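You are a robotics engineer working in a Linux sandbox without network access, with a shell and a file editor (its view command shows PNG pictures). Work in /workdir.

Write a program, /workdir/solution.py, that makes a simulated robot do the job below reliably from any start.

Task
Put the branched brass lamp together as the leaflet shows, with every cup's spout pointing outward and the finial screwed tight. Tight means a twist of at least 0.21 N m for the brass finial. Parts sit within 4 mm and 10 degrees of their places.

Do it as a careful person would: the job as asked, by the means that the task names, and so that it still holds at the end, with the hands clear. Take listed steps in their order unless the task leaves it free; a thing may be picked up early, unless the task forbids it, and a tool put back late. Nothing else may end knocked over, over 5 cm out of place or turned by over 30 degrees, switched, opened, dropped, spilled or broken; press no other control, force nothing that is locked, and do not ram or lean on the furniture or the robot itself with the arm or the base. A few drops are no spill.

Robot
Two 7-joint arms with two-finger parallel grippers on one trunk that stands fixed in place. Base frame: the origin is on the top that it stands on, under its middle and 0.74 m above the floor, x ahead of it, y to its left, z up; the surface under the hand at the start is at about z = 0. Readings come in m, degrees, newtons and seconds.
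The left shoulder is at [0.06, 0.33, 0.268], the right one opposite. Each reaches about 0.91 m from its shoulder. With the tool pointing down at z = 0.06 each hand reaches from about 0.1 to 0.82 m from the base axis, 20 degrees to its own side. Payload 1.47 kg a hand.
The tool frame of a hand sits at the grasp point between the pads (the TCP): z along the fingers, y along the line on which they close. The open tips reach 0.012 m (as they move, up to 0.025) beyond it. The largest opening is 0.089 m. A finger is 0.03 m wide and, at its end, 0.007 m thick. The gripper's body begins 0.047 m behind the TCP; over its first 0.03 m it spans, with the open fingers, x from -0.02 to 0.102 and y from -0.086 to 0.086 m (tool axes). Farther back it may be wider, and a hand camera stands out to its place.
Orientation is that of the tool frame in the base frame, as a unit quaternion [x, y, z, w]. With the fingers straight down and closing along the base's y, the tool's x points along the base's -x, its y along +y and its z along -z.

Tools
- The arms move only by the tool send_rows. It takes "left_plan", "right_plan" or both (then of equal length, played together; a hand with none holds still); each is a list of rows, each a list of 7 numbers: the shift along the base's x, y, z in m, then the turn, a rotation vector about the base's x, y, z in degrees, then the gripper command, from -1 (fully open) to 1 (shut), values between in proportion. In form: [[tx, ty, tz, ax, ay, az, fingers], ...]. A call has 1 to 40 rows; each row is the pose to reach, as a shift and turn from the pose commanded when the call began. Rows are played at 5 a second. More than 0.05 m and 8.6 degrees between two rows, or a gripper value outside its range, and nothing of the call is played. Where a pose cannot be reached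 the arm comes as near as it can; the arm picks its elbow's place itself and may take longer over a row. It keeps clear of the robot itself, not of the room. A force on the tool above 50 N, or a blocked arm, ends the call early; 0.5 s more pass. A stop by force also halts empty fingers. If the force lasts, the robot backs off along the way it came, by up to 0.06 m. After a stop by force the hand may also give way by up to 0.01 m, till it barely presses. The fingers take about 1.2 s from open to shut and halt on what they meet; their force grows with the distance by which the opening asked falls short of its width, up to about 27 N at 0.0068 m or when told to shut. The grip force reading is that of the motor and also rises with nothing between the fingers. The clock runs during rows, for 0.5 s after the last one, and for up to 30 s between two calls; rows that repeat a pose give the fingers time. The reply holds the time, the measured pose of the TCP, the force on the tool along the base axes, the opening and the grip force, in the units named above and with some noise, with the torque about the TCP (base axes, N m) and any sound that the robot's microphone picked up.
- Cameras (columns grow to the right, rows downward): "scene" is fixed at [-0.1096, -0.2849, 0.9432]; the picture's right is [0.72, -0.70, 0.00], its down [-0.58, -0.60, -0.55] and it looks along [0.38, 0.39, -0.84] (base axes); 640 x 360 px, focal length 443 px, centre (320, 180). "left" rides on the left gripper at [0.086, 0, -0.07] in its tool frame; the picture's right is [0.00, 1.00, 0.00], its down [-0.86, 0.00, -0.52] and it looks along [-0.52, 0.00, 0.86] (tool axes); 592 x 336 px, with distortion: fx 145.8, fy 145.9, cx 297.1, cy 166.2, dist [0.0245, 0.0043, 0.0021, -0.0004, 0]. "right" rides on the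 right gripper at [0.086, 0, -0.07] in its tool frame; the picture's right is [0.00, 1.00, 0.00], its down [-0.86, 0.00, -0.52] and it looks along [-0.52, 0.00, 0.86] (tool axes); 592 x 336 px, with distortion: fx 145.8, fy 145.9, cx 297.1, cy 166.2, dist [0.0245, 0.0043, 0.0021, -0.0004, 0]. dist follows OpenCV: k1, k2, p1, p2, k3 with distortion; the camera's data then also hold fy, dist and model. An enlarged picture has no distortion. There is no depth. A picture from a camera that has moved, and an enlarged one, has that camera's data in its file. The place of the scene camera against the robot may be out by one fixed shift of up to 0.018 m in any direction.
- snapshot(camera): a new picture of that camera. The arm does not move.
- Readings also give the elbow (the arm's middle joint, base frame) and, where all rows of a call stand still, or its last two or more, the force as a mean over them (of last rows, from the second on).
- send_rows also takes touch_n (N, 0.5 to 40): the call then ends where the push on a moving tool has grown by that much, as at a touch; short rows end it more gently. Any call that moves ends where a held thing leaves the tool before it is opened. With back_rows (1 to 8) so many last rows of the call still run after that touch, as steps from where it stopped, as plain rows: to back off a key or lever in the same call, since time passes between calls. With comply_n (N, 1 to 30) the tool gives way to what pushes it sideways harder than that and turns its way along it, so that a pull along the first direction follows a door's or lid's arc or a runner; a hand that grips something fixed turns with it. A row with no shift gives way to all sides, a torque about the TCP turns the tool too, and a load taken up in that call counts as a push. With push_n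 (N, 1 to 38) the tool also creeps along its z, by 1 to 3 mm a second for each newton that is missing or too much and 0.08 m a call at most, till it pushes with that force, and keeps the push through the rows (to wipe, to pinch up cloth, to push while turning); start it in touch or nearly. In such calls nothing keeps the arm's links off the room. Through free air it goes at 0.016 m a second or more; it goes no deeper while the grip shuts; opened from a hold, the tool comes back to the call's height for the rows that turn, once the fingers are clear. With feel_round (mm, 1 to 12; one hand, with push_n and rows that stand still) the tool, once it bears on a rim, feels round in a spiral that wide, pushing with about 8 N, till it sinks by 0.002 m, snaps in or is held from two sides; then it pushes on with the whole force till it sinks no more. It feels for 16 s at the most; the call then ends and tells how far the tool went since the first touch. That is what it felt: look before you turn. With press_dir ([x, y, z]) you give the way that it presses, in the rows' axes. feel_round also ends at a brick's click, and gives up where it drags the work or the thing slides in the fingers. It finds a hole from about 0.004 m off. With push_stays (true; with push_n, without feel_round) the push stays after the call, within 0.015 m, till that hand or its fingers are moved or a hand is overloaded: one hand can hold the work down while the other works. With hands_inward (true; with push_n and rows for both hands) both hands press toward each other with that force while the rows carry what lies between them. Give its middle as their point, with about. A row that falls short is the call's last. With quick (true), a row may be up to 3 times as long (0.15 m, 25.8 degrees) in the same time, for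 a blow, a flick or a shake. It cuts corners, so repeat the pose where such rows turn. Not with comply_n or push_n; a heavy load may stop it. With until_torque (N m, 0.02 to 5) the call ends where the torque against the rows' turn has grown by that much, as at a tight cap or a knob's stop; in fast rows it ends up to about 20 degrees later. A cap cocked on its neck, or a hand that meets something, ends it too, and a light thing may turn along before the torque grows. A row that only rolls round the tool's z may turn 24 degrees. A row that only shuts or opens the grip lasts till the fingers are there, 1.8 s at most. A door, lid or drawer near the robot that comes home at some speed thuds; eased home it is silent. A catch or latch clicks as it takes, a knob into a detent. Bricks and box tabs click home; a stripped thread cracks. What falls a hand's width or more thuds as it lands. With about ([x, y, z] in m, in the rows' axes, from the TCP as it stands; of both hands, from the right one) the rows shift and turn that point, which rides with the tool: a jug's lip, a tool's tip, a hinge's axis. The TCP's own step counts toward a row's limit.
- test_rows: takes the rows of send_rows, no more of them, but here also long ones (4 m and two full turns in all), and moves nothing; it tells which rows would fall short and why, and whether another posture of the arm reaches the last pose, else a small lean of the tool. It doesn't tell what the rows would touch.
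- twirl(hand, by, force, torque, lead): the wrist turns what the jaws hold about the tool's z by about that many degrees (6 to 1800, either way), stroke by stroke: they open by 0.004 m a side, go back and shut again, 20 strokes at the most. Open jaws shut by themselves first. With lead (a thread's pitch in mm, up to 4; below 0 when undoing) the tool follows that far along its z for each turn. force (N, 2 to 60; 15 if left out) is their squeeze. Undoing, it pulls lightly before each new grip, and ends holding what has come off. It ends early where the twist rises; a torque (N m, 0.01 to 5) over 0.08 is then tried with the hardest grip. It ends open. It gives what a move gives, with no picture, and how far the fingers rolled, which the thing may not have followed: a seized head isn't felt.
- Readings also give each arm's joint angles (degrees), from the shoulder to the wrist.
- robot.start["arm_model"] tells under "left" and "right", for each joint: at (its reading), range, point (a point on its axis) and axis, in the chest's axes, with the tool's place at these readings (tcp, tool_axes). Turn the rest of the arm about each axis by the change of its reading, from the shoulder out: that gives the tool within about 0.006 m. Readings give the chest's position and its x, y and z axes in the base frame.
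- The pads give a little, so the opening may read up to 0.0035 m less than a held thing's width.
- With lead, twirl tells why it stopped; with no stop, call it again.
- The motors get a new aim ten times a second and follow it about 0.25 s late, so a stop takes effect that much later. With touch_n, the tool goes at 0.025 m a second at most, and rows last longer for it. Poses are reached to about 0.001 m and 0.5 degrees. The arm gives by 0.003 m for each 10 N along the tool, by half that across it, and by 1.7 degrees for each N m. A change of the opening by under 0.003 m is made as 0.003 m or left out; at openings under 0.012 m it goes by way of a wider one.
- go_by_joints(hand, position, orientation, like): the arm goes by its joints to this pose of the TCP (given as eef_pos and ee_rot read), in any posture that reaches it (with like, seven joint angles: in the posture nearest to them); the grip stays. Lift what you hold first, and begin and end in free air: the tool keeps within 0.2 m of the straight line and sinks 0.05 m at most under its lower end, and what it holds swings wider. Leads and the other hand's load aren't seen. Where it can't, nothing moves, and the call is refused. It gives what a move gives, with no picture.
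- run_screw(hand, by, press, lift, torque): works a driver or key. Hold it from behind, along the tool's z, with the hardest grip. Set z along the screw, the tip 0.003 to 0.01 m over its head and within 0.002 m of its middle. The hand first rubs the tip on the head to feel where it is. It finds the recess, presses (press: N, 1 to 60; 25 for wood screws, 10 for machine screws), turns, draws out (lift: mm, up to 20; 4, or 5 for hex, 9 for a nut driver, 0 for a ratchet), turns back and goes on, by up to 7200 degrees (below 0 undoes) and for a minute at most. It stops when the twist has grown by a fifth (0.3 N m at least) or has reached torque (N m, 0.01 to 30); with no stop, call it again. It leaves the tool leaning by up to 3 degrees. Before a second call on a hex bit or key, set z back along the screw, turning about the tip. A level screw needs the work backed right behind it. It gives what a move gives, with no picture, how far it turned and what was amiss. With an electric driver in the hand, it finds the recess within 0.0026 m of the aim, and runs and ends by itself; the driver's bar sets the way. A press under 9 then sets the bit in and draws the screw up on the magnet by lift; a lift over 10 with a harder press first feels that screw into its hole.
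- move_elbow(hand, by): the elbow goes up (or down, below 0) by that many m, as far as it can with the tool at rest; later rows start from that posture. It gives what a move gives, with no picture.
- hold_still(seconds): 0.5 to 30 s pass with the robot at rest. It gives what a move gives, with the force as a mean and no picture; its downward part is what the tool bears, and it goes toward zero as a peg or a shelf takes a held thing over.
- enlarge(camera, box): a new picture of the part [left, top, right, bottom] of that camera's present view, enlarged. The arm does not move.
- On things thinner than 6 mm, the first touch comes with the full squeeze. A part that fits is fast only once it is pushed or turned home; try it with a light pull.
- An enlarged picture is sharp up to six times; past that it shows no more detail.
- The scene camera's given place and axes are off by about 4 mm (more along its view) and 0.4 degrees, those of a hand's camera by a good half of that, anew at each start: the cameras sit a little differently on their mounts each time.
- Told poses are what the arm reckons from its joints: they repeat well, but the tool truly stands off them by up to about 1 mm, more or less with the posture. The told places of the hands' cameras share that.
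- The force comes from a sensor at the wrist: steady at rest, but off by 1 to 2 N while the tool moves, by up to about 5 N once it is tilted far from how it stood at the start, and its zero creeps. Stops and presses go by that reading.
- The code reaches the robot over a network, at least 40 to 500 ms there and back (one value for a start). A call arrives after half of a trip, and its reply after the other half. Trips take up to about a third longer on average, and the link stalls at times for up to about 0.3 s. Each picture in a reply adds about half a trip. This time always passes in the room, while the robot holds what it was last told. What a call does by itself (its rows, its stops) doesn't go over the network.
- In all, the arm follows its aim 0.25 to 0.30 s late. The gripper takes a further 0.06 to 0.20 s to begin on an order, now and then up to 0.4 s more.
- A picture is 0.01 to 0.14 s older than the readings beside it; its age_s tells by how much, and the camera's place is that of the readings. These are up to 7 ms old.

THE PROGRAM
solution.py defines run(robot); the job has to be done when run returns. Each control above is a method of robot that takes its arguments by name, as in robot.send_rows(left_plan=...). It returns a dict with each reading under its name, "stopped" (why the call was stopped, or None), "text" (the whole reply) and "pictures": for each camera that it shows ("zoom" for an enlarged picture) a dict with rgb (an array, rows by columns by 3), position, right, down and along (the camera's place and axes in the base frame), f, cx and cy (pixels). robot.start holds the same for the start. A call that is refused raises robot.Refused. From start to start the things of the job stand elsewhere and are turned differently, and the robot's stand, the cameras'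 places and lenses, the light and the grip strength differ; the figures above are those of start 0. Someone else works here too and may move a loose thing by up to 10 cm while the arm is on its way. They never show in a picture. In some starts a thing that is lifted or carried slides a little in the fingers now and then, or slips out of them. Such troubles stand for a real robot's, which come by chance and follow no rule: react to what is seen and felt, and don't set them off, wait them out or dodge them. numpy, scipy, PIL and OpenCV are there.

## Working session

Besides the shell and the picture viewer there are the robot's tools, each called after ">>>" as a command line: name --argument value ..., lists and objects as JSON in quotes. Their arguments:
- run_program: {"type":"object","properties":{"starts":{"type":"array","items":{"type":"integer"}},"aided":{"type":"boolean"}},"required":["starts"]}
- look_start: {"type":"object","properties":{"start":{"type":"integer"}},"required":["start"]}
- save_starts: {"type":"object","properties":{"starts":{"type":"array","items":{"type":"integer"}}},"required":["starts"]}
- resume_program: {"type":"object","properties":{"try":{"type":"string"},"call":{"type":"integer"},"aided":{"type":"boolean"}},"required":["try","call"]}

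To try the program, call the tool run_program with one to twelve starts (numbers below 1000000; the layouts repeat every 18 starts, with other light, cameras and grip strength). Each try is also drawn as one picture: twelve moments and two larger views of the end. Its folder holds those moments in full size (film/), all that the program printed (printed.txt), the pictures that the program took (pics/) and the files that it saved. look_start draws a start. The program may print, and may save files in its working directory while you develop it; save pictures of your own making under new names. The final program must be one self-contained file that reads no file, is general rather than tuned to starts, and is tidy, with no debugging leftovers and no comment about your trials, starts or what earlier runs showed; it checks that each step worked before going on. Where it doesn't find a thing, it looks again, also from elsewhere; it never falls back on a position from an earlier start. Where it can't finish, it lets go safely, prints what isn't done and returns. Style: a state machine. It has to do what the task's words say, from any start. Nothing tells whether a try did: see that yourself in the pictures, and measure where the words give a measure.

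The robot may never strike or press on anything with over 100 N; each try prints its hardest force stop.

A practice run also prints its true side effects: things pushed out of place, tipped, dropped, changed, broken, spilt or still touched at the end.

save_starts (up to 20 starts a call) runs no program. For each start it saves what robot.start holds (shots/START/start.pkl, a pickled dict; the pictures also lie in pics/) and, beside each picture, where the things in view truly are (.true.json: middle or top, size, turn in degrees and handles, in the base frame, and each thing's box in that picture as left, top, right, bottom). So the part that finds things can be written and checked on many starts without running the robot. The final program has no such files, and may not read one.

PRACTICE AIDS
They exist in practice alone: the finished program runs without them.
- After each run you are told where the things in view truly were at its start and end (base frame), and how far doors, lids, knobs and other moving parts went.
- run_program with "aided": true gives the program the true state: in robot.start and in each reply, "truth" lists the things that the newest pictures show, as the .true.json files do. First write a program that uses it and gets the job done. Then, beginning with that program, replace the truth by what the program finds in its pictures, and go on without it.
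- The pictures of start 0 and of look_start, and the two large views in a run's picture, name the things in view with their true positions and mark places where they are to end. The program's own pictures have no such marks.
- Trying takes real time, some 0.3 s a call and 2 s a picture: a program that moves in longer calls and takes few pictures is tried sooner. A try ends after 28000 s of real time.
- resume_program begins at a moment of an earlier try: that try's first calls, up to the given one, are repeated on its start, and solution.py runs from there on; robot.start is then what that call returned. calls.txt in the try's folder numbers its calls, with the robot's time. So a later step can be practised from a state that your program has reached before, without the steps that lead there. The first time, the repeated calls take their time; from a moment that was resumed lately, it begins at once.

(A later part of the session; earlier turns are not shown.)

```bash
cd /workdir; grep -E '^ *[0-9]+\.[0-9] #' runs/020_start30/log.txt | awk '$1>280 && $1<1450' | grep -vE 'fit (cup|foot|tray|thick|slim|ring|dish|bead|finial)|fit arm \[[0-9]+, |fit hub \[[0-9]+, [0-9]+, |STATE (choose|carry)' | cut -c1-215 | head -170
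```

```text
 285.6 #185    call send_rows {'touch_n': 3} [350.2  62.  166.9] F [0.9, 0.0, -2.3] M [-0.04, -0.03, 0.04] w 0.0315 | row 3: TOUCH 
 287.4 #186    call send_rows {'touch_n': 3} [350.4  61.9 163.7] F [0.2, 0.2, 0.1] M [0.0, 0.02, 0.01] w 0.0315 | row 4: TOUCH 
 288.7 #187    call send_rows {'touch_n': 3} [350.4  61.9 163.6] F [0.0, 0.4, 0.5] M [-0.03, 0.01, 0.04] w 0.0315 | row 3: TOUCH 
 288.7 #187    seated off [ 0.5 -0.3  0.9] [-0.2  0.5  0.1] short 0.0 F [0.  0.4 0.5] M [-0.03  0.01  0.04]
 288.7 #187 STATE let_go left slim stem 3 cpu 0.2 
 292.2 #190 STATE pick right arm 4 cpu 0.8 price 0.2 lean 9 az 89 q [ 69.  36.  -2.  98. -10.  53. -16.] at [351.3 172.8  19.3] tilt 7 hold 0
 317.2 #201    fit arm [25] found 0.93 n 187 [353.8 169.1  18. ] moved [ 2.6 -3.7 -1.3] [-0.5 -0.6  0.6]
 325.7 #206    regard arm 26 found 0.95 n 186 grip [ 0.3  0.  17.2] moved [-0.   0.   1.5] [-0.3 -0.3 -0.2] w 22.4
 331.7 #208 STATE plug right arm 4 cpu 0.1 price 0.1 lean 10 az -0 q [56. 26.  1. 95.  8. 65. 54.]
 335.8 #215    regard arm 28 found 0.95 n 184 grip [ 0.4 -0.  17.2] moved [ 0.1 -0.   0. ] [-0.1  0.3  0. ] w 22.4
 335.8 #215    fit hub [28] found 0.97 n 208 [333.8  61.4  99.2] moved [-1.4 -0.9 -1.6] [ 0.1 -0.1  0.5]
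 338.3 #218    regard arm 29 found 0.95 n 184 grip [ 0.5 -0.  17. ] moved [ 0.1 -0.  -0.2] [-0.1 -0.1  0. ] w 22.4
 338.3 #218    fit hub [28, 29] found 0.97 n 390 [333.3  61.4  99. ] moved [-0.4  0.  -0.2] [ 0.1 -0.1 -0.1]
 344.4 #221    entry off [ 0.4  0.6 -7.4] [-0.1 -0.2  0.2] short 0.4 F [ 0.   0.7 -0.9] M [0.01 0.01 0.02]
 347.7 #223    call send_rows {'touch_n': 3} [336.3 158.6 150.4] F [0.2, 0.9, 0.4] M [-0.14, 0.03, 0.03] w 0.0224 | row 5: TOUCH 
 349.2 #224    seated off [0.6 0.8 1.4] [-0.6 -0.2  0.2] short 0.0 F [-0.2  0.6  2.6] M [-0.26  0.04  0.  ]
 349.2 #224 STATE let_go right arm 4 cpu 0.5 
 352.8 #227    fit arm [30] found 0.94 n 172 [333.8 124.4 116.8] moved [ 0.8  1.4 -0.2] [-3.  -0.   0.1]
 352.8 #227 STATE pick right arm 5 cpu 0.2 price 0.7 lean 20 az -0 q [ -0.  -7.   0. 153.   0.  54.  -0.] at [ 314.3 -297.4   35.1] tilt 0 hold 0
 362.1 #233    fit arm [31] found 0.93 n 176 [ 314.1 -297.2   35.3] moved [-0.2  0.1  0.2] [0.2 0.2 0.3]
 362.1 #233    fit arm [31] found 0.96 n 180 [ 257.1 -346.4   29.6] moved [-2.1 -0.5 -1.3] [-1.7  0.1  1.1]
 370.7 #238    regard arm 32 found 0.92 n 185 grip [-0.9 -0.2 17.6] moved [-0.6 -0.2  1.1] [0.  0.4 0.4] w 22.7
 377.3 #241 STATE plug right arm 5 cpu 0.1 price 0.2 lean 20 az 61 q [ 47.  26.  -1.  93.  -5.  81. -13.]
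 381.2 #248    regard arm 34 found 0.89 n 185 grip [-0.7 -0.2 17.5] moved [ 0.3 -0.  -0.1] [ 0.1  0.6 -0.6] w 22.7
 381.2 #248    fit hub [34] found 0.97 n 188 [333.8  60.9  99.2] moved [ 0.4 -0.5  0.2] [0. 0. 0.]
 383.8 #253    regard arm 35 found 0.91 n 185 grip [-0.4 -0.1 17.1] moved [ 0.2  0.1 -0.4] [ 0.3 -0.6  0. ] w 22.7
 383.8 #253    fit hub [34, 35] found 0.98 n 339 [334.1  61.   99.7] moved [0.3 0.1 0.5] [ 0.  -0.  -0.1]
 391.0 #256    entry off [ 0.5  0.1 -8.3] [-0.1 -0.1 -0.2] short -0.1 F [-0.7  0.4 -0.8] M [-0.03 -0.12  0.02]
 393.0 #257    call send_rows {'touch_n': 3} [421.6  19.7 150. ] F [-0.6, 0.1, 0.1] M [-0.01, -0.04, 0.03] w 0.0227 | row 6: TOUCH 
 394.3 #258    seated off [0.4 0.2 0.6] [ 0.1  0.3 -0.1] short 0.0 F [-0.9 -0.5  2.7] M [0.04 0.11 0.08]
 394.3 #258 STATE let_go right arm 5 cpu 0.6 
 398.1 #261    fit arm [36] found 0.89 n 176 [389.1  30.7 117.1] moved [ 1.6  0.3 -0.6] [1.5 2.3 0.2]
 398.1 #261 STATE pick right arm 6 cpu 0.2 price 1.3 lean 20 az -10 q [ -6. -17.  -1. 164.  13.  54.  -4.] at [ 257.1 -346.4   29.6] tilt 9 hold 0
 406.7 #266    fit arm [37] found 0.96 n 193 [ 258.8 -345.8   30.5] moved [1.8 0.6 1. ] [ 0.6 -0.3 -0.8]
 406.7 #266    fit arm [37] found 0.92 n 129 [ 169.3 -271.8    8.1] moved [-0.9  0.8 -0.9] [-0.   0.2  0. ]
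 415.7 #271    regard arm 38 found 0.94 n 191 grip [-0.3 -0.  15.6] moved [-0.1 -0.  -0.3] [-0.1  0.3  0.2] w 22.7
 423.5 #274 STATE plug right arm 6 cpu 0.1 price 0.2 lean 20 az 60 q [65. 23.  0. 98.  2. 79.  5.]
 428.4 #281    regard arm 40 found 0.94 n 192 grip [-0.4 -0.  15.9] moved [-0.2 -0.   0.2] [-0.   0.2 -0.1] w 22.7
 428.4 #281    fit hub [40] found 0.98 n 159 [334.9  61.1  99.6] moved [ 0.6  0.4 -0. ] [-0.1  0.1 -0.1]
 431.1 #286    regard arm 41 found 0.89 n 185 grip [-0.2 -0.1 15.6] moved [ 0.3 -0.1 -0.2] [0.1 0.  0.2] w 22.7
 431.1 #286    fit hub [40, 41] found 0.95 n 278 [334.5  61.4  99.8] moved [-0.4  0.3  0.1] [-0.1 -0.   0.1]
 438.2 #289    entry off [ 0.   0.  -8.3] [0.3 0.3 0.1] short 0.2 F [-0.5  0.1 -0.8] M [ 0.01 -0.01  0.02]
 440.2 #290    call send_rows {'touch_n': 3} [255.3 114.5 148.8] F [-0.9, -0.1, 0.1] M [0.0, -0.08, 0.02] w 0.0227 | row 6: TOUCH 
 441.7 #291    call send_rows {'touch_n': 3} [254.9 114.8 147.9] F [-0.9, 0.5, -0.3] M [-0.04, -0.04, 0.04] w 0.0227 | row 3: TOUCH 
 441.7 #291    seated off [-0.1  0.2  0.6] [ 0.1 -0.1 -0.1] short 0.0 F [-0.9  0.5 -0.3] M [-0.04 -0.04  0.04]
 441.7 #291 STATE let_go right arm 6 cpu 0.6 
 445.2 #294    fit arm [42] found 0.88 n 176 [280.6  92.3 116.7] moved [-0.4  0.3 -1. ] [-1.6 -3.2  0.2]
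 445.2 #294 STATE pick left arm 7 cpu 0.3 price 2.8 lean -49 az -27 q [ -73.   10.    2.  152.   66.   55. -157.] at [292.4 512.3  13.8] tilt 70 hold 0
 466.8 #304    fit arm [43] found 0.91 n 168 [292.3 511.4  12.1] moved [-0.1 -0.9 -1.7] [ 0.  -1.8 -0.2]
 466.8 #304    fit arm [43] found 0.90 n 40 [413.6 522.4  20.1] moved [ 1.5 -1.7  0.3] [-0.3 -0.9  0.2]
 475.8 #309    regard arm 44 found 0.94 n 187 grip [-8.6 -0.1 16.9] moved [-0.  -0.1  0.8] [-0.1  0.3  0.4] w 22.7
 485.5 #313 STATE plug left arm 7 cpu 0.2 price 0.1 lean 20 az -64 q [ 38.  12.  -0. 114. -10.  72. -22.]
 489.5 #320    regard arm 46 found 0.94 n 187 grip [-8.6 -0.1 17. ] moved [ 0.  -0.   0.1] [ 0.  -0.1  0.2] w 22.7
 489.5 #320    fit hub [46] found 0.98 n 161 [334.   65.4  99.9] moved [-0.1  0.9  0.1] [ 0.  -0.  -0.4]
 492.0 #323    regard arm 47 found 0.96 n 187 grip [-8.6 -0.  17.2] moved [-0.   0.1  0.1] [0.1 0.2 0.3] w 22.7
 492.0 #323    fit hub [46, 47] found 0.99 n 311 [334.1  65.3  99.9] moved [ 0.1 -0.1  0. ] [-0. -0. -0.]
 497.8 #326    call send_rows {'touch_n': 2.5} [423.3  99.  161.5] F [0.6, -0.5, 0.0] M [-0.02, -0.08, 0.04] w 0.0227 | row 5: TOUCH 
 499.2 #327    call send_rows {'touch_n': 2.5} [424.2  98.6 160.9] F [0.7, -0.2, 0.0] M [0.0, -0.07, 0.01] w 0.0227 | row 3: TOUCH 
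 499.2 #327    entry off [ 0.8 -0.3 -0.9] [-0.2 -0.  -0.1] short 7.0 F [ 0.7 -0.2  0. ] M [ 0.   -0.07  0.01]
 506.8 #328    call send_rows {'push_n': 8, 'feel_round': 3, 'press_dir': [0, 0, -1]} [430.5 100.5 135.1] F [0.2, 0.1, 2.2] M [0.05, -0.08, 0.04] w 0.0227 | row 2: it sank and bears again, or is held from two sides 
 506.8 #328    round off [  3.3  -0.6 -15.8] [-1.8  7.8  0.9] short 7.0 F [0.2 0.1 2.2] M [ 0.05 -0.08  0.04]
 506.8 #328    seated off [ 3.3 -0.6 -0.8] [-1.8  7.8  0.9] short 0.0 F [0.2 0.1 2.2] M [ 0.05 -0.08  0.04]
 506.8 #328 STATE let_go left arm 7 cpu 0.5 
 510.6 #331    fit arm [48] found 0.95 n 177 [389.   95.3 118. ] moved [ 1.4 -0.5  0. ] [-0.7  2.7  0. ]
 510.6 #331 STATE pick left arm 8 cpu 0.3 price 0.7 lean 9 az 29 q [-40.  14.   1. 133.  14.  45. -19.] at [413.6 522.4  20.1] tilt 11 hold 0
 520.0 #336    fit arm [49] found 0.94 n 188 [412.6 522.1  19.6] moved [-1.  -0.3 -0.5] [-0.2  1.   0.1]
 528.6 #341    regard arm 50 found 0.94 n 181 grip [ 0.5  0.  16.6] moved [1.  0.  0.7] [ 0.3 -0.4  0.1] w 22.4
 536.6 #344 STATE plug left arm 8 cpu 0.2 price 0.5 lean 10 az 180 q [  56.   -1.   -0.  134.  -12.   42. -116.]
 540.4 #351    regard arm 52 found 0.96 n 181 grip [ 0.3  0.1 16.8] moved [-0.1  0.   0.3] [ 0.   0.2 -0.1] w 22.4
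 540.4 #351    fit hub [52] found 0.95 n 154 [337.4  63.1  99.7] moved [ 0.4 -0.5 -0.2] [-0.   0.   0.7]
 543.0 #354    regard arm 53 found 0.96 n 181 grip [ 0.3  0.1 16.8] moved [ 0.  -0.  -0.1] [0.  0.1 0.1] w 22.4
 543.0 #354    fit hub [52, 53] found 0.96 n 290 [337.6  63.3  99.5] moved [ 0.3  0.2 -0.2] [-0.  0.  0.]
 548.4 #357    call send_rows {'touch_n': 2.5} [336.  -33.9 164.9] F [-0.3, -0.1, -0.6] M [-0.02, -0.04, -0.01] w 0.0224 | row 4: TOUCH 
 549.9 #358    call send_rows {'touch_n': 2.5} [335.3 -34.2 163.7] F [-0.1, -0.6, -0.2] M [-0.03, 0.0, 0.0] w 0.0224 | row 3: TOUCH 
 551.3 #359    call send_rows {'touch_n': 2.5} [335.4 -34.3 163.6] F [-0.6, -1.2, 0.3] M [0.02, -0.03, 0.02] w 0.0224 | row 3: TOUCH 
 551.3 #359    entry off [-0.3 -0.6 -1. ] [ 0.3  0.1 -0.2] short 6.6 F [-0.6 -1.2  0.3] M [ 0.02 -0.03  0.02]
 556.3 #360    call send_rows {'push_n': 8, 'feel_round': 3, 'press_dir': [0, 0, -1]} [336.7 -37.8 144.3] F [-0.8, -0.2, 2.1] M [0.01, -0.01, 0.0] w 0.0227 | row 2: it sank and bears again, or is held from two sides
 556.3 #360    round off [  0.3  -1.9 -15.9] [ 3.6 -0.3  0.6] short 6.6 F [-0.8 -0.2  2.1] M [ 0.01 -0.01  0.  ]
 556.3 #360    seated off [ 0.3 -1.9 -0.9] [ 3.6 -0.3  0.6] short 0.0 F [-0.8 -0.2  2.1] M [ 0.01 -0.01  0.  ]
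 556.3 #360 STATE let_go left arm 8 cpu 0.5 
 559.9 #363    fit arm [54] found 0.95 n 174 [337.9   0.5 117. ] moved [-0.2 -1.3 -0.5] [3.1 0.  0.1]
 559.9 #363 STATE pick right arm 9 cpu 8.7 price 8.7 lean 35 az -15 q [  3.  -8.  -1. 165.  14.  57.   7.] at [ 169.3 -271.8    8.1] tilt 91 hold 4
 590.3 #372    fit arm [55] found 1.00 n 126 [ 169.2 -271.9    8.7] moved [-0.1 -0.1  0.6] [-0.9  0.  -0. ]
 598.0 #376    call send_rows {} [ 200.2 -285.    68.2] F [-0.1, 1.0, 0.9] M [-0.15, -0.05, 0.09] w 0.0 | row 4: the held thing left the tool 
 598.0 #376 PRINT pick: the arm slipped
 598.0 #376 STATE recover right arm 9 cpu 0.3 
 599.8 #377    call hold_still {'seconds': 1} [ 200.3 -285.    67.9] F [0.0, 1.1, 0.9] M [-0.15, -0.05, 0.1] w 0.0 |  
 605.3 #379 STATE survey right arm 9 cpu 0.0 
 673.4 #462    find 0.84 (0.93, 'arm') [ 168.4 -268.7    7.6] tilt 91 yaw 1
 673.4 #462 STATE pick right arm 9 cpu 8.0 price 8.3 lean 25 az 1 q [ 15. -17.  -1. 171.   9.  51.   6.] at [ 168.  -268.9    9.1] tilt 92 hold 4
 710.2 #470    fit arm [64] found 0.98 n 132 [ 166.7 -268.9    8.5] moved [-1.2 -0.  -0.6] [-1.2 -0.1  0. ]
 719.3 #475    regard arm 65 found 0.97 n 95 grip [ 7.2 -0.3 20.1] moved [-0.5 -0.3 -0.6] [-0.1  0.   0.2] w 38.8
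 719.3 #475 STATE set_down right arm 9 cpu 0.0 
 727.4 #484    regard arm 66 found 0.95 n 98 grip [ 7.2 -0.3 19.9] moved [ 0.1 -0.  -0.2] [-0.2  0.3 -0. ] w 38.8
 734.3 #486    call send_rows {'touch_n': 1.5} [ 438.2 -468.3   32.3] F [-0.1, 0.4, 1.2] M [-0.05, -0.05, 0.03] w 0.0388 | row 7: TOUCH 
 735.6 #487    call send_rows {'touch_n': 1.5} [ 438.1 -468.4   32.3] F [-0.3, 0.3, 1.3] M [-0.06, -0.06, 0.03] w 0.0388 | row 3: TOUCH 
 739.3 #490    fit arm [67] found 0.98 n 134 [ 405.9 -465.3    8.7] moved [ 0.7 -0.1 -0.5] [0.1 0.4 0.8]
 739.3 #490 STATE pick right arm 9 cpu 0.8 price 3.5 lean -50 az 96 q [ -46.   32.    4.  115.   37.   73. -159.] at [ 405.9 -465.3    8.7] tilt 90 hold 0
 747.2 #494    fit arm [68] found 0.97 n 134 [ 406.7 -466.     8.3] moved [ 0.8 -0.6 -0.4] [ 0.9 -0.9  0.1]
 755.9 #499    regard arm 69 found 0.97 n 166 grip [-11.5  -0.1  21.2] moved [-0.9 -0.1  0.7] [ 0.9 -0.3  0.8] w 22.4
 755.9 #499 STATE set_down right arm 9 cpu 0.0 
 760.9 #506    regard arm 70 found 0.92 n 167 grip [-12.5  -0.   22.5] moved [-1.   0.   1.3] [ 1.1 -0.4  1. ] w 22.4
 767.8 #508    call send_rows {'touch_n': 1.5} [ 389.3 -490.9   39.7] F [-0.3, 0.7, 1.2] M [-0.09, -0.12, 0.1] w 0.0224 | row 7: TOUCH 
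 769.1 #509    call send_rows {'touch_n': 1.5} [ 389.3 -490.6   39.4] F [-0.2, 1.0, 0.8] M [-0.14, -0.13, 0.09] w 0.0224 | row 3: TOUCH 
 772.9 #512    fit arm [71] found 0.91 n 192 [ 365.4 -455.1   18.8] moved [0.9 0.2 0.1] [ 0.6 -0.5  1.8]
 772.9 #512 STATE pick right arm 9 cpu 0.2 price 0.9 lean 9 az 3 q [-29.   6.   0. 143.   2.  43. -33.] at [ 365.4 -455.1   18.8] tilt 7 hold 0
 778.1 #516    fit arm [72] found 0.88 n 181 [ 365.  -454.7   17.8] moved [-0.4  0.4 -1. ] [ 0.3  0.1 -0.1]
 787.2 #521    regard arm 73 found 0.91 n 181 grip [ 1.4 -0.2 16.6] moved [ 0.9 -0.2  0.6] [-0.5 -0.1 -0.2] w 22.4
 795.3 #524 STATE plug right arm 9 cpu 0.2 price 0.5 lean 10 az -60 q [ 58. -11.  -1. 144.  13.  43. 108.]
 799.2 #531    regard arm 75 found 0.93 n 180 grip [ 1.9 -0.2 16.1] moved [ 0.5 -0.  -0.5] [-0.1 -0.2 -0.3] w 22.4
 799.2 #531    fit hub [75] found 0.92 n 110 [335.   63.   99.4] moved [-0.   0.8 -0.2] [-0.  -0.   0.1]
 801.9 #534    regard arm 76 found 0.94 n 177 grip [ 2.1 -0.2 15.9] moved [ 0.2 -0.  -0.2] [-0.1 -0.3 -0. ] w 22.4
 801.9 #534    fit hub [75, 76] found 0.95 n 206 [335.   63.7  98.9] moved [-0.1  0.7 -0.5] [-0.   0.  -0.6]
 807.1 #537    call send_rows {'touch_n': 2.5} [252.4  16.  164.9] F [0.0, 0.6, 1.1] M [-0.09, 0.01, 0.03] w 0.0224 | row 4: TOUCH 
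 808.5 #538    call send_rows {'touch_n': 2.5} [252.8  16.2 164.4] F [0.1, 0.8, 0.2] M [-0.14, 0.05, 0.03] w 0.0227 | row 3: TOUCH 
 808.5 #538    entry off [0.6 1.1 1.5] [ 0.2 -0.2  0.3] short 9.2 F [0.1 0.8 0.2] M [-0.14  0.05  0.03]
 813.6 #539    call send_rows {'push_n': 8, 'feel_round': 3, 'press_dir': [0, 0, -1]} [247.9  14.5 147.5] F [-0.2, 0.4, 1.0] M [-0.09, -0.05, -0.01] w 0.0231 | row 2: it sank and bears again, or is held from two sid
 813.6 #539    round off [ 0.1  2.  -3.3] [ 5.  -7.5  0.1] short 9.2 F [-0.2  0.4  1. ] M [-0.09 -0.05 -0.01]
 815.1 #540    call send_rows {'touch_n': 8} [247.3  15.1 146.6] F [0.3, 0.4, 0.1] M [-0.08, -0.01, -0.01] w 0.0231 | row 3: TOUCH 
 816.4 #541    call send_rows {'touch_n': 3} [247.3  15.2 146.7] F [0.1, 0.4, 0.6] M [-0.08, -0.02, -0.01] w 0.0231 | row 2: TOUCH 
 818.7 #542    seated off [-0.9  2.8  5.2] [ 5.8 -8.7  0.1] short 0.0 F [-4.7 -2.2  5.9] M [ 0.07 -0.28 -0.01]
 818.7 #543    regard arm 77 found 0.96 n 182 grip [ 1.9  0.1 14. ] moved [-0.2  0.3 -1.9] [ 7.2  0.2 -0.4] w 24.1
 818.7 #543 PRINT plug: the arm does not come to rest at its place
 818.7 #543 STATE recover right arm 9 cpu 0.7 
 821.1 #544    call hold_still {'seconds': 1} [246.3  14.8 138.8] F [-4.1, -1.6, 5.8] M [0.07, -0.28, 0.01] w 0.0241 |  
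 824.8 #551    regard arm 78 found 0.91 n 183 grip [ 1.5 -0.  13.6] moved [-0.4 -0.1 -0.3] [-5.3  0.   0.7] w 22.7
 824.8 #551 STATE survey right arm 9 cpu 0.5 
 927.1 #641 STATE plug right arm 9 cpu 0.3 price 2.5 lean 9 az -60 q [ 57.  -9.  -0. 142.  13.  44. 108.]
 931.1 #648    regard arm 88 found 0.90 n 182 grip [ 1.8 -0.1 13.4] moved [ 0.3 -0.1 -0.2] [-0.8 -0.  -0. ] w 22.7
 931.1 #648    fit hub [88] found 0.91 n 123 [335.   63.2  98.9] moved [-0.  -0.8  0. ] [-0.  -0.   0.7]
 933.9 #651    regard arm 89 found 0.93 n 178 grip [ 1.8 -0.2 13.4] moved [ 0.  -0.1 -0. ] [-0.1 -0.1  0. ] w 22.7
 933.9 #651    fit hub [88, 89] found 0.94 n 202 [334.9  63.6  98.9] moved [-0.1  0.4  0. ] [-0.  -0.  -0.2]
 939.3 #654    call send_rows {'touch_n': 2.5} [252.6  16.1 162.6] F [-0.6, 0.8, 0.3] M [-0.02, -0.04, 0.04] w 0.0227 | row 4: TOUCH 
 940.6 #655    call send_rows {'touch_n': 2.5} [252.6  15.  162.2] F [0.0, 0.8, 0.2] M [-0.12, -0.01, 0.01] w 0.0227 | row 3: TOUCH 
 940.6 #655    entry off [-0.4  0.7  2.2] [ 0.5 -0.2  0.5] short 9.6 F [0.  0.8 0.2] M [-0.12 -0.01  0.01]
 946.5 #656    call send_rows {'push_n': 8, 'feel_round': 3, 'press_dir': [0, 0, -1]} [249.7  13.6 146.6] F [0.3, 0.9, 0.6] M [-0.14, 0.04, 0.01] w 0.0231 | row 2: it sank and bears again, or is held from two sides 
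 946.5 #656    round off [ 0.5  2.3 -1.2] [ 5.4 -7.6  0.9] short 9.6 F [0.3 0.9 0.6] M [-0.14  0.04  0.01]
 948.0 #657    call send_rows {'touch_n': 8} [249.2  13.6 145.5] F [0.5, 0.8, 0.8] M [-0.07, -0.01, 0.01] w 0.0227 | row 3: TOUCH 
 949.5 #658    call send_rows {'touch_n': 8} [248.8  13.9 144.4] F [0.1, 0.4, 0.4] M [-0.08, 0.0, 0.0] w 0.0231 | row 3: TOUCH 
 951.0 #659    call send_rows {'touch_n': 8} [249.1  14.  144.6] F [0.3, 0.3, 0.3] M [-0.12, 0.0, -0.03] w 0.0227 | row 3: TOUCH 
 952.3 #660    call send_rows {'touch_n': 3} [249.   14.1 144.8] F [0.2, 0.6, 0.3] M [-0.07, 0.01, 0.01] w 0.0227 | row 2: TOUCH 
 954.4 #661    call send_rows {'touch_n': 9} [248.6  14.8 141.8] F [-0.7, 0.1, 2.3] M [0.03, -0.13, 0.03] w 0.0227 | row 6: TOUCH 
 956.5 #662    seated off [-0.4  2.5  1.7] [ 6.1 -8.3  1. ] short 0.0 F [-4.7 -1.6  5.3] M [ 0.08 -0.29  0.02]
 956.5 #662 STATE let_go right arm 9 cpu 0.6 
 960.7 #665    fit arm [90] found 0.17 n 176 [280.8  34.  117.6] moved [-1.   1.5  0.8] [-3.  -1.8 -1.8]
 960.7 #665    fit arm [90] found 0.17 n 167 [282.3  32.2 115.7] moved [ 0.6 -0.3 -1.1] [-4.5 -3.3 -2.3]
 960.7 #665 PRINT the arm is not where it was put
 960.7 #665 STATE survey right arm 9 cpu 0.1 
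1024.7 #745    find 0.72 (0.92, 'arm') [212.9 -53.7   7.6] tilt 91 yaw 11
1024.7 #745 STATE pick left arm 9 cpu 12.0 price 2.2 lean 20 az -78 q [ 69.  19.  -1. 126. -10.  54.  -4.] at [210.6 -51.5   8.6] tilt 90 hold 0
1058.0 #751    fit arm [99] found 0.95 n 171 [212.9 -50.6   8.8] moved [2.3 0.9 0.2] [ 0.6 -0.2 -0.5]
1067.1 #756    regard arm 100 found 0.96 n 155 grip [10.6  0.1 19.8] moved [-0.1  0.1 -0.9] [-0.3  0.4  0.1] w 22.4
1067.1 #756 STATE set_down left arm 9 cpu 0.0 
1077.2 #765    regard arm 101 found 0.88 n 159 grip [10.8  0.1 19.6] moved [ 0.2 -0.  -0.2] [ 0.1 -0.1 -0.1] w 22.4
1084.0 #767    call send_rows {'touch_n': 1.5} [173.3 -65.6  34.8] F [0.1, 0.1, -0.8] M [0.0, -0.02, 0.01] w 0.0224 | row 7: TOUCH 
1085.4 #768    call send_rows {'touch_n': 1.5} [173.4 -65.6  34.4] F [0.1, -0.3, 0.0] M [0.05, 0.04, 0.01] w 0.0224 | row 2: TOUCH 
1089.0 #771    fit arm [102] found 0.91 n 171 [135.5 -64.7   9.1] moved [-0.1  0.1 -0.2] [ 0.2  0.  -0.1]
1089.0 #771 STATE pick left arm 9 cpu 2.8 price 6.1 lean 40 az 60 q [ 61.   9.   4. 148.  93.  31.  38.] at [135.5 -64.7   9.1] tilt 90 hold 0
1101.2 #777    fit arm [103] found 0.96 n 178 [134.2 -66.9   9.3] moved [-1.3 -2.2  0.3] [-0.3  0.2 -0.3]
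1110.1 #782    regard arm 104 found 0.92 n 120 grip [11.2 -0.  20.4] moved [-0.1 -0.  -0.5] [ 0.1  0.4 -0.3] w 22.7
1110.1 #782 STATE set_down left arm 9 cpu 0.0 
1113.3 #784 PRINT set_down: go_by_joints was refused: it found no way there; nothing moved
1113.3 #784 STATE recover left arm 9 cpu 0.9 
1115.4 #785    call hold_still {'seconds': 1} [174.5 -66.7 154.6] F [-0.1, 0.3, -1.2] M [-0.08, -0.01, 0.05] w 0.0227 |  
1119.0 #792    regard arm 105 found 0.90 n 125 grip [11.3 -0.  20.2] moved [ 0.  -0.  -0.2] [-0.1 -0.5  0.1] w 22.7
1119.0 #792 STATE set_down left arm 9 cpu 0.3 
1130.4 #800    regard arm 106 found 0.92 n 119 grip [11.1 -0.  20.4] moved [-0.1  0.   0.2] [ 0.   0.8 -0.1] w 22.7
1137.2 #802    call send_rows {'touch_n': 1.5} [ 125.9 -112.    36.3] F [0.4, 0.3, -0.2] M [-0.1, 0.0, 0.06] w 0.0227 | row 7: TOUCH 
1138.5 #803    call send_rows {'touch_n': 1.5} [ 125.7 -111.8   35.8] F [-0.1, 0.6, -1.0] M [-0.04, 0.01, 0.09] w 0.0227 | row 3: TOUCH 
1142.3 #806    fit arm [107] found 0.95 n 101 [ 125.9 -155.6   18.6] moved [ 0.8 -0.6 -0.1] [-1.2  0.1  0.6]
```

```bash
cd /workdir; grep -l RESUME exp/*.py *.py; for f in exp/e7.py exp/e8.py; do echo "-- $f"; cut -c1-200 $f | head -40; done; cat t17.py t18.py | cut -c1-200 | head -30; for d in runs/01[679]_* runs/020_*; do awk -v d=$d '/STATE (plug|thread)/{k=$6; h=$5} / entry off/{n[k]++} / round off/{r[k]++} END{for(k in n) print k,n[k],r[k]+0}' $d/log.txt; done | awk '{n[$1]+=$2; r[$1]+=$3} END{for(k in n) print k,n[k],r[k]}'
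```

```text
exp/log.py
solution.py
-- exp/e7.py
_run2 = run
def run(robot):
    foot = [t for t in robot.start['truth'] if 'foot' in t['name']][0]['centre']
    if abs(foot[1] - 0.094) < 0.002:
        Job.to_do = property(lambda self: [k for k in lacking(LEAFLET_ORDER, self.table.lamp) if k not in (ARM, CUP)])
    _run2(robot)
-- exp/e8.py
import re
def run(robot):
    job = Job(robot); job.prepare()
    arms = job.arms; L, R = arms.hands
    out = []
    for hand in (R, L):
        s = -hand.side
        for az, lean in [(0, 0), (60, 0), (120, 0), (-60, 0), (-140, 0), (0, 25), (60, -25), (60, 25), (0, -25)]:
            Rr = facing(az * s, lean)
            home = Pose([0.3, 0.0, 0.33], Rr)
            try: arms.send(hand, home)
            except Trouble as t: log('skip', az, lean, t); continue
            for z in (0.03, 0.12, 0.22, 0.32):
                for bearing in (-10, -50, -90):
                    if az not in (0, 60, 120) and z in (0.12,): continue
                    d = towards(bearing * s)
                    c = np.array([0.06, 0.33 * s, z])
                    poses = [Pose(c + r * d, Rr) for r in np.arange(0.3, 0.06, -0.01)]
                    r = hand.link('test_rows', **hand.rows(poses, hand.pose))
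                    m = re.search(r'\(row (\d+): ([^;]*);', r['text'])
                    k = int(m.group(1)) - 1 if m else len(poses)
                    out.append((hand.name, az, lean, z, bearing, k, m and m.group(2), [(p.p, p.R) for p in poses], hand.joints, arms.other(hand).joints))
                    log(hand.name, az, lean, z, bearing, 'r', round(0.3 - 0.01 * k, 2), m and m.group(2))
        pickle.dump(out, open('probe.pkl', 'wb'))
from dev import *
run=sys.argv[1]; verbose=len(sys.argv)>3
def desc(s): return 'p%.1f lean %3.0f az %4.0f q %s'%(s.price,np.degrees(np.arcsin(-s.pose.R[2,0])),s.pose.yaw,np.round(s.joints).astype(int))
for s in eval(sys.argv[2]):
    st=pickle.load(open(rundir(run,s)+'/states.pkl','rb'))
    job,_=offline(run,s,[i for i,(c,d) in enumerate(st) if d['state']=='choose'][0]); T=job.table; print('start',s); n=0; t00=time.time(); worst=0; downs=0
    while job.to_do and n<32:
        n+=1; t0=time.time()
        if not T.loose(job.to_do[0]): break
        try: job.choose()
        except Trouble as e: print('  TROUBLE',e,[(mm(t.middle),round(t.pose.tilt),round(t.pose.yaw)) for t in T.loose(job.to_do[0])]); break
        h,t,st=job.hand,job.thing,job.stance; k=t.kind; g=st.pose.inv()*t.pose; T.things.remove(t); t1=time.time(); hold=st.hold
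        pl=k is job.to_do[0] and plan_placing(job.arms.space(h),hold,g,T.places(k),k.lean+6,least=.0004); where='lamp'; was=(mm(t.middle).astype(int),round(t.pose.tilt))
        if not pl:
            for aim in (job.upright,job.lying):
                pl=plan_placing(job.arms.space(h),hold,g,aim(h,t)[0],180,least=.0004); where=aim.__name__
                if pl: break
            downs+=1
        if not pl: print('NO PLACE'); break
        t.pose=pl.pose*g; T.things.append(t)
        if where=='lamp': T.lamp.append(t)
        if verbose or st.price>5 or where!='lamp' or h.side*was[0][1]<-60: print('  %-10s %-5s %4.1fs'%(k.name,h.name,t1-t0),*was,desc(st),'h%d'%k.holds.index(hold),mm(g(hold.point)),'->',where,mm(t.m
    print('  done',len(T.lamp),'downs',downs,'%.0fs'%(time.time()-t00),flush=True)
from dev import *
for s in (4,9):
    job,st=offline('012',s); h=job.hand; put(h,job.arms.rest[h].joints); sp=job.arms.space(h); goal=job.stance.pose.shifted(.06*UP); start=h.pose
    joints,reached=h.chain.solve([goal],[job.stance.joints]); print(reached)
    for z in np.arange(.4,.5,.03):
        ends=[Pose([*p.p[:2],z],p.R) for p in (start,goal)]
        (a,b),ok=h.chain.solve(ends,[h.joints,joints[0]]); path=np.linspace(a,b,12)
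finial 19 0
dish 19 2
slim 27 0
ring 19 8
arm 158 39
hub 28 0
bead 19 5
cup 139 4
thick 26 2
```

```bash
cd /workdir; grep -E '^ *[0-9]+\.[0-9] #' runs/020_start30/log.txt | awk '$1>1140 && $1<1500' | grep -vE 'fit (cup|foot|tray|thick|slim|ring|dish|bead|finial)|fit arm \[[0-9]+, |fit hub \[[0-9]+, [0-9]+, |STATE (choose|carry)' | cut -c1-215 | head -70; echo; grep -E '^ *[0-9]+\.[0-9] #' runs/020_start29/log.txt | grep -B14 -A3 'not where it was put' | cut -c1-215
```

```text
1142.3 #806    fit arm [107] found 0.95 n 101 [ 125.9 -155.6   18.6] moved [ 0.8 -0.6 -0.1] [-1.2  0.1  0.6]
1142.3 #806 STATE pick right arm 9 cpu 0.3 price 1.4 lean 20 az 28 q [ 70. -10.  -0. 162.  10.  50.  33.] at [ 125.9 -155.6   18.6] tilt 7 hold 0
1167.2 #817    fit arm [108] found 0.92 n 190 [ 124.7 -157.6   17.8] moved [-1.2 -2.  -0.8] [ 0.4 -1.1  0.7]
1175.8 #822    regard arm 109 found 0.94 n 189 grip [ 0.5 -0.  16.7] moved [ 0.7 -0.   0.9] [ 0.3 -0.4  0. ] w 22.7
1181.9 #824 STATE plug right arm 9 cpu 0.2 price 0.3 lean 20 az 121 q [ 70.   2.  -0. 128. -17.  64. -41.]
1186.0 #831    regard arm 111 found 0.94 n 188 grip [ 1.4 -0.2 16. ] moved [ 0.9 -0.2 -0.8] [0.2 0.1 0.5] w 22.7
1186.0 #831    fit hub [111] found 0.91 n 100 [336.6  60.9  99.2] moved [ 1.5 -2.4  0.3] [-0.   0.   0.4]
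1188.5 #834    regard arm 112 found 0.95 n 188 grip [ 1.8 -0.2 15.6] moved [ 0.4  0.  -0.4] [ 0.3 -0.2  0.2] w 22.7
1188.5 #834    fit hub [111, 112] found 0.94 n 221 [336.5  60.9  99.3] moved [-0.1 -0.   0.1] [ 0.  -0.   0.4]
1194.0 #837    call send_rows {'touch_n': 2.5} [253.6  14.6 163.9] F [-0.3, -0.2, -1.3] M [-0.02, -0.03, 0.03] w 0.0227 | row 4: TOUCH 
1195.4 #838    call send_rows {'touch_n': 2.5} [253.5  14.8 162.7] F [-0.4, 0.5, -1.3] M [-0.06, -0.02, 0.04] w 0.0227 | row 3: TOUCH 
1196.8 #839    call send_rows {'touch_n': 2.5} [252.7  14.8 162.7] F [-0.3, 0.2, -1.5] M [-0.07, -0.03, 0.01] w 0.0227 | row 3: TOUCH 
1196.8 #839    entry off [-0.4  0.4  0.5] [ 0.5  0.  -0.1] short 8.1 F [-0.3  0.2 -1.5] M [-0.07 -0.03  0.01]
1201.6 #840    call send_rows {'push_n': 8, 'feel_round': 3, 'press_dir': [0, 0, -1]} [248.8  13.6 147. ] F [-0.4, -0.4, 0.2] M [0.01, -0.03, -0.01] w 0.0231 | row 2: it sank and bears again, or is held from two sid
1201.6 #840    round off [ 0.8  0.6 -3.1] [ 4.3 -7.9 -0.7] short 8.1 F [-0.4 -0.4  0.2] M [ 0.01 -0.03 -0.01]
1203.2 #841    call send_rows {'touch_n': 8} [248.1  14.1 145.9] F [-0.4, -0.1, -0.4] M [-0.05, -0.05, -0.02] w 0.0231 | row 3: TOUCH 
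1204.6 #842    call send_rows {'touch_n': 8} [248.2  14.4 146. ] F [-0.7, -0.3, -0.3] M [-0.01, -0.05, 0.01] w 0.0231 | row 2: TOUCH 
1206.1 #843    call send_rows {'touch_n': 3} [247.9  14.4 145.7] F [-0.6, -0.2, -0.5] M [-0.01, -0.06, 0.01] w 0.0231 | row 3: TOUCH 
1207.8 #844    call send_rows {'touch_n': 9} [247.5  15.2 145.2] F [-1.9, -0.7, 2.3] M [0.09, -0.17, 0.04] w 0.0231 | row 5: TOUCH 
1207.8 #844    seated off [ 0.3  1.9 12.1] [ 5.3 -9.  -1.3] short 0.0 F [-1.9 -0.7  2.3] M [ 0.09 -0.17  0.04]
1207.8 #845    regard arm 113 found 0.92 n 184 grip [ 0.6 -0.3 14.9] moved [-1.2 -0.1 -0.7] [-2.8 -0.3  1. ] w 23.1
1207.8 #845 PRINT plug: the arm does not come to rest at its place
1207.8 #845 STATE recover right arm 9 cpu 0.7 
1210.4 #846    call hold_still {'seconds': 1} [247.5  15.1 145.1] F [-1.9, -0.8, 2.5] M [0.07, -0.16, 0.01] w 0.0231 |  
1214.0 #853    regard arm 114 found 0.91 n 185 grip [ 0.3 -0.3 15.4] moved [-0.3  0.   0.5] [ 0.2  0.2 -0.6] w 22.7
1220.9 #855 STATE plug right arm 9 cpu 0.1 price 2.2 lean 20 az 123 q [ 69.   2.  -0. 128. -16.  65. -45.]
1224.8 #862    regard arm 116 found 0.92 n 182 grip [ 0.9 -0.3 14.9] moved [ 0.6 -0.  -0.5] [0.4 0.2 0.4] w 22.7
1224.8 #862    fit hub [116] found 0.94 n 123 [336.6  61.1  99.2] moved [-0.1  0.3 -0. ] [ 0.   0.  -0.4]
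1227.5 #865    regard arm 117 found 0.93 n 185 grip [ 1.5 -0.4 14.4] moved [ 0.5 -0.  -0.6] [ 0.3 -0.2  0.2] w 22.7
1227.5 #865    fit hub [116, 117] found 0.94 n 219 [336.6  60.8  99.2] moved [ 0.  -0.3 -0.1] [ 0.1 -0.   0.8]
1232.7 #868    call send_rows {'touch_n': 2.5} [254.9  15.5 163.4] F [-0.9, 0.2, 0.5] M [-0.02, -0.1, 0.03] w 0.0227 | row 3: TOUCH 
1234.1 #869    call send_rows {'touch_n': 2.5} [254.6  14.7 163.3] F [-0.7, 0.2, -0.2] M [-0.06, -0.08, 0.0] w 0.0227 | row 3: TOUCH 
1234.1 #869    entry off [0.6 0.4 2.4] [ 0.1 -0.5  0.2] short 9.7 F [-0.7  0.2 -0.2] M [-0.06 -0.08  0.  ]
1239.2 #870    call send_rows {'push_n': 8, 'feel_round': 3, 'press_dir': [0, 0, -1]} [250.9  13.  148.9] F [-0.5, -0.2, 0.0] M [-0.03, -0.06, -0.01] w 0.0231 | row 2: it sank and bears again, or is held from two si
1239.2 #870    round off [ 1.1  0.9 -0.4] [ 4.7 -7.7 -0.1] short 9.7 F [-0.5 -0.2  0. ] M [-0.03 -0.06 -0.01]
1239.2 #870 PRINT plug: the arm does not go in
1239.2 #870 STATE recover right arm 9 cpu 0.5 
1241.1 #871    call hold_still {'seconds': 1} [251.   13.2 149. ] F [-0.3, -0.2, -0.2] M [-0.04, -0.07, -0.03] w 0.0231 |  
1244.7 #878    regard arm 118 found 0.92 n 183 grip [ 1.1 -0.3 14.6] moved [-0.4  0.   0.2] [-0.4 -0.2 -0.2] w 22.7
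1244.7 #878 STATE survey right arm 9 cpu 0.3 
1346.0 #970 STATE plug right arm 9 cpu 0.2 price 4.2 lean 19 az 123 q [ 69.   2.  -0. 128. -16.  64. -46.]
1349.9 #977    regard arm 128 found 0.89 n 183 grip [ 1.3 -0.4 14.6] moved [ 0.2 -0.1  0. ] [ 0.5  0.2 -0.3] w 22.7
1349.9 #977    fit hub [128] found 0.90 n 122 [336.6  61.   99.7] moved [ 0.1 -0.   0.5] [ 0.   0.  -1.5]
1352.6 #980    regard arm 129 found 0.90 n 185 grip [ 1.4 -0.4 14.4] moved [ 0.1  0.1 -0.2] [ 0.3 -0.   0. ] w 22.7
1352.6 #980    fit hub [128, 129] found 0.88 n 220 [336.7  60.8  99.5] moved [ 0.  -0.2 -0.2] [0. 0. 1.]
1358.0 #983    call send_rows {'touch_n': 2.5} [253.6  15.6 163.6] F [-1.3, 0.1, -0.2] M [-0.06, -0.03, 0.04] w 0.0227 | row 3: TOUCH 
1359.3 #984    call send_rows {'touch_n': 2.5} [253.5  15.5 163.4] F [-1.2, -0.1, -0.4] M [-0.04, -0.03, 0.04] w 0.0227 | row 3: TOUCH 
1359.3 #984    entry off [-0.2  0.5  1.1] [-0.2  0.1  0.2] short 9.4 F [-1.2 -0.1 -0.4] M [-0.04 -0.03  0.04]
1364.1 #985    call send_rows {'push_n': 8, 'feel_round': 3, 'press_dir': [0, 0, -1]} [248.2  14.3 141.7] F [0.3, 0.4, 0.8] M [-0.09, -0.01, 0.0] w 0.0227 | row 2: it sank and bears again, or is held from two sides 
1364.1 #985    round off [ -2.5   0.5 -13.6] [ 2.4 -4.3 -0.2] short 9.4 F [0.3 0.4 0.8] M [-0.09 -0.01  0.  ]
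1365.4 #986    call send_rows {'touch_n': 3} [248.2  14.4 141.9] F [0.7, 0.4, 0.3] M [-0.08, 0.03, -0.01] w 0.0227 | row 2: TOUCH 
1365.4 #986    seated off [-2.5  0.5  1.4] [ 2.3 -4.3 -0.2] short 0.0 F [0.7 0.4 0.3] M [-0.08  0.03 -0.01]
1365.4 #986 STATE let_go right arm 9 cpu 0.6 
1368.9 #989    fit arm [130] found 0.90 n 174 [281.6  29.5 117.2] moved [-2.3  0.5 -0.3] [ 1.6 -2.5  0.1]
1368.9 #989 STATE pick right cup 10 cpu 1.1 price 1.0 lean 20 az -15 q [ 38.  -4.   0. 155.  23.  44.  34.] at [ 257.4 -120.    20.2] tilt 0 hold 0
1388.0 #999    regard cup 132 found 0.92 n 186 grip [-1.3 -0.  15.1] moved [-1.5 -0.   0.8] [ 0.4 -0.2  0.7] w 39.9
1392.9 #1001 STATE plug right cup 10 cpu 0.1 price 0.2 lean 22 az -43 q [ 32.  14.   2. 111.  24.  63.  64.]
1395.6 #1006    regard cup 134 found 0.96 n 185 grip [-0.6  0.  14.4] moved [ 0.7  0.  -0.6] [-0.3  0.3 -0.1] w 39.9
1395.6 #1006    fit arm [134] found 0.93 n 122 [390.3  31.3 117.7] moved [-1.3 -0.3  0.7] [ 0.2 -0.2  0.1]
1398.1 #1009    regard cup 135 found 0.91 n 183 grip [-0.7 -0.  14.5] moved [-0.1 -0.   0.1] [-0.1 -0.1 -0.1] w 39.9
1404.2 #1012    entry off [-0.4  0.5 -8.3] [0.2 0.1 0.2] short -0.3 F [-1.5  2.4  0. ] M [-0.14  0.17  0.07]
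1406.1 #1013    seated off [-0.2  0.3 -1.7] [0.2 0.1 0.2] short 0.0 F [-1.9  2.3  0.7] M [-0.16  0.13  0.06]
1406.1 #1013 STATE let_go right cup 10 cpu 0.4 
1409.9 #1016 STATE pick left cup 11 cpu 0.7 price 1.4 lean 20 az 16 q [ 15. -14.  -1. 165.  12.  48.  21.] at [254.8 248.6  20.2] tilt 1 hold 0
1442.5 #1030    regard cup 138 found 0.96 n 187 grip [-0.8  0.  15.3] moved [-0.9  0.   0.8] [-0.1 -0.   0.4] w 39.9
1448.2 #1032 STATE plug left cup 11 cpu 0.2 price 0.2 lean 22 az 47 q [ 20.   3.   0. 124.  22.  65.  56.]
1451.8 #1037    regard cup 140 found 0.91 n 186 grip [-0.3 -0.  14.7] moved [ 0.6 -0.  -0.7] [-0.  -0.1  0.2] w 39.9
1451.8 #1037    fit arm [140] found 0.94 n 123 [388.1  95.5 117.2] moved [-1.3  2.2 -0.1] [-0.6  0.1 -0.2]
1454.2 #1040    regard cup 141 found 0.96 n 186 grip [-0.2 -0.  14.7] moved [ 0.1 -0.  -0. ] [0.1 0.1 0. ] w 39.9
1460.2 #1043    entry off [-0.1  0.2 -7.4] [ 0.1 -0.1  0.1] short 0.6 F [ 0.3  0.3 -0.3] M [-0.05  0.02  0.02]

 403.7 #332 STATE choose left arm 8 cpu 0.1 
 403.7 #332 STATE pick right arm 8 cpu 1.8 price 8.7 lean 41 az -72 q [-15.   3.   0. 153.  31.  62.  30.] at [ 276.1 -286.3   18.8] tilt 69 hold 2
 422.4 #342    fit arm [49] found 0.87 n 158 [ 278.6 -285.1   17.3] moved [ 2.4  1.1 -1.5] [-0.1 -0.3 -0.5]
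 422.4 #342    fit tray [49] found 0.79 n 142 [ 347.1 -215.7   13.7] moved [ 0.4 -0.4  0.5] [ 0.3 -0.1 -0.4]
 422.4 #342    fit cup [49] found 0.89 n 169 [ 254.8 -187.3   20.6] moved [ 1.1  2.1 -0.5] [-0.   0.  -2.1]
 422.4 #342    fit arm [49] found 0.91 n 64 [ 282.  -364.5   18.3] moved [ 2.5  1.6 -0.9] [-0.7 -0.8  0.1]
 430.1 #347    regard arm 50 found 0.86 n 155 grip [10.9 -0.6 23.1] moved [-0.2 -0.6  0.1] [-0.3 -1.3 -0.9] w 8.4
 430.1 #347 STATE carry right arm 8 cpu 1.8 
 430.1 #347 STATE set_down right arm 8 cpu 0.0 
 436.6 #356    regard arm 51 found 0.92 n 163 grip [12.1 -0.3 24.8] moved [1.1 0.2 1.6] [ 0.1  4.2 -0.1] w 8.1
 440.8 #358    call send_rows {'touch_n': 1.5} [ 487.8 -425.3   36.1] F [0.2, -0.6, 0.5] M [0.12, -0.09, 0.01] w 0.0081 | row 8: TOUCH 
 442.0 #359    call send_rows {'touch_n': 1.5} [ 487.8 -425.3   36. ] F [0.1, -0.6, 1.0] M [0.13, -0.1, -0.01] w 0.0081 | row 3: TOUCH 
 445.2 #362    fit arm [52] found 0.04 n 165 [ 471.3 -448.9   17.3] moved [-0.3 -1.7  0. ] [0.  0.2 1. ]
 445.2 #362    fit arm [52] found 0.10 n 163 [ 471.6 -453.    16.5] moved [-0.  -5.9 -0.7] [ 1.1 -0.6  8.4]
 445.2 #362 PRINT the arm is not where it was put
 445.2 #362 STATE survey right arm 8 cpu 0.7 
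 483.3 #445    fit cup [59, 58, 60] found 0.89 n 418 [315.8 310.4  20.2] moved [0.4 0.2 0. ] [0.  0.  0.2]
 483.3 #445    fit cup [59, 58, 60] found 0.89 n 418 [315.9 310.4  20.2] moved [0.4 0.2 0. ] [0.1 0.  0.1]
```

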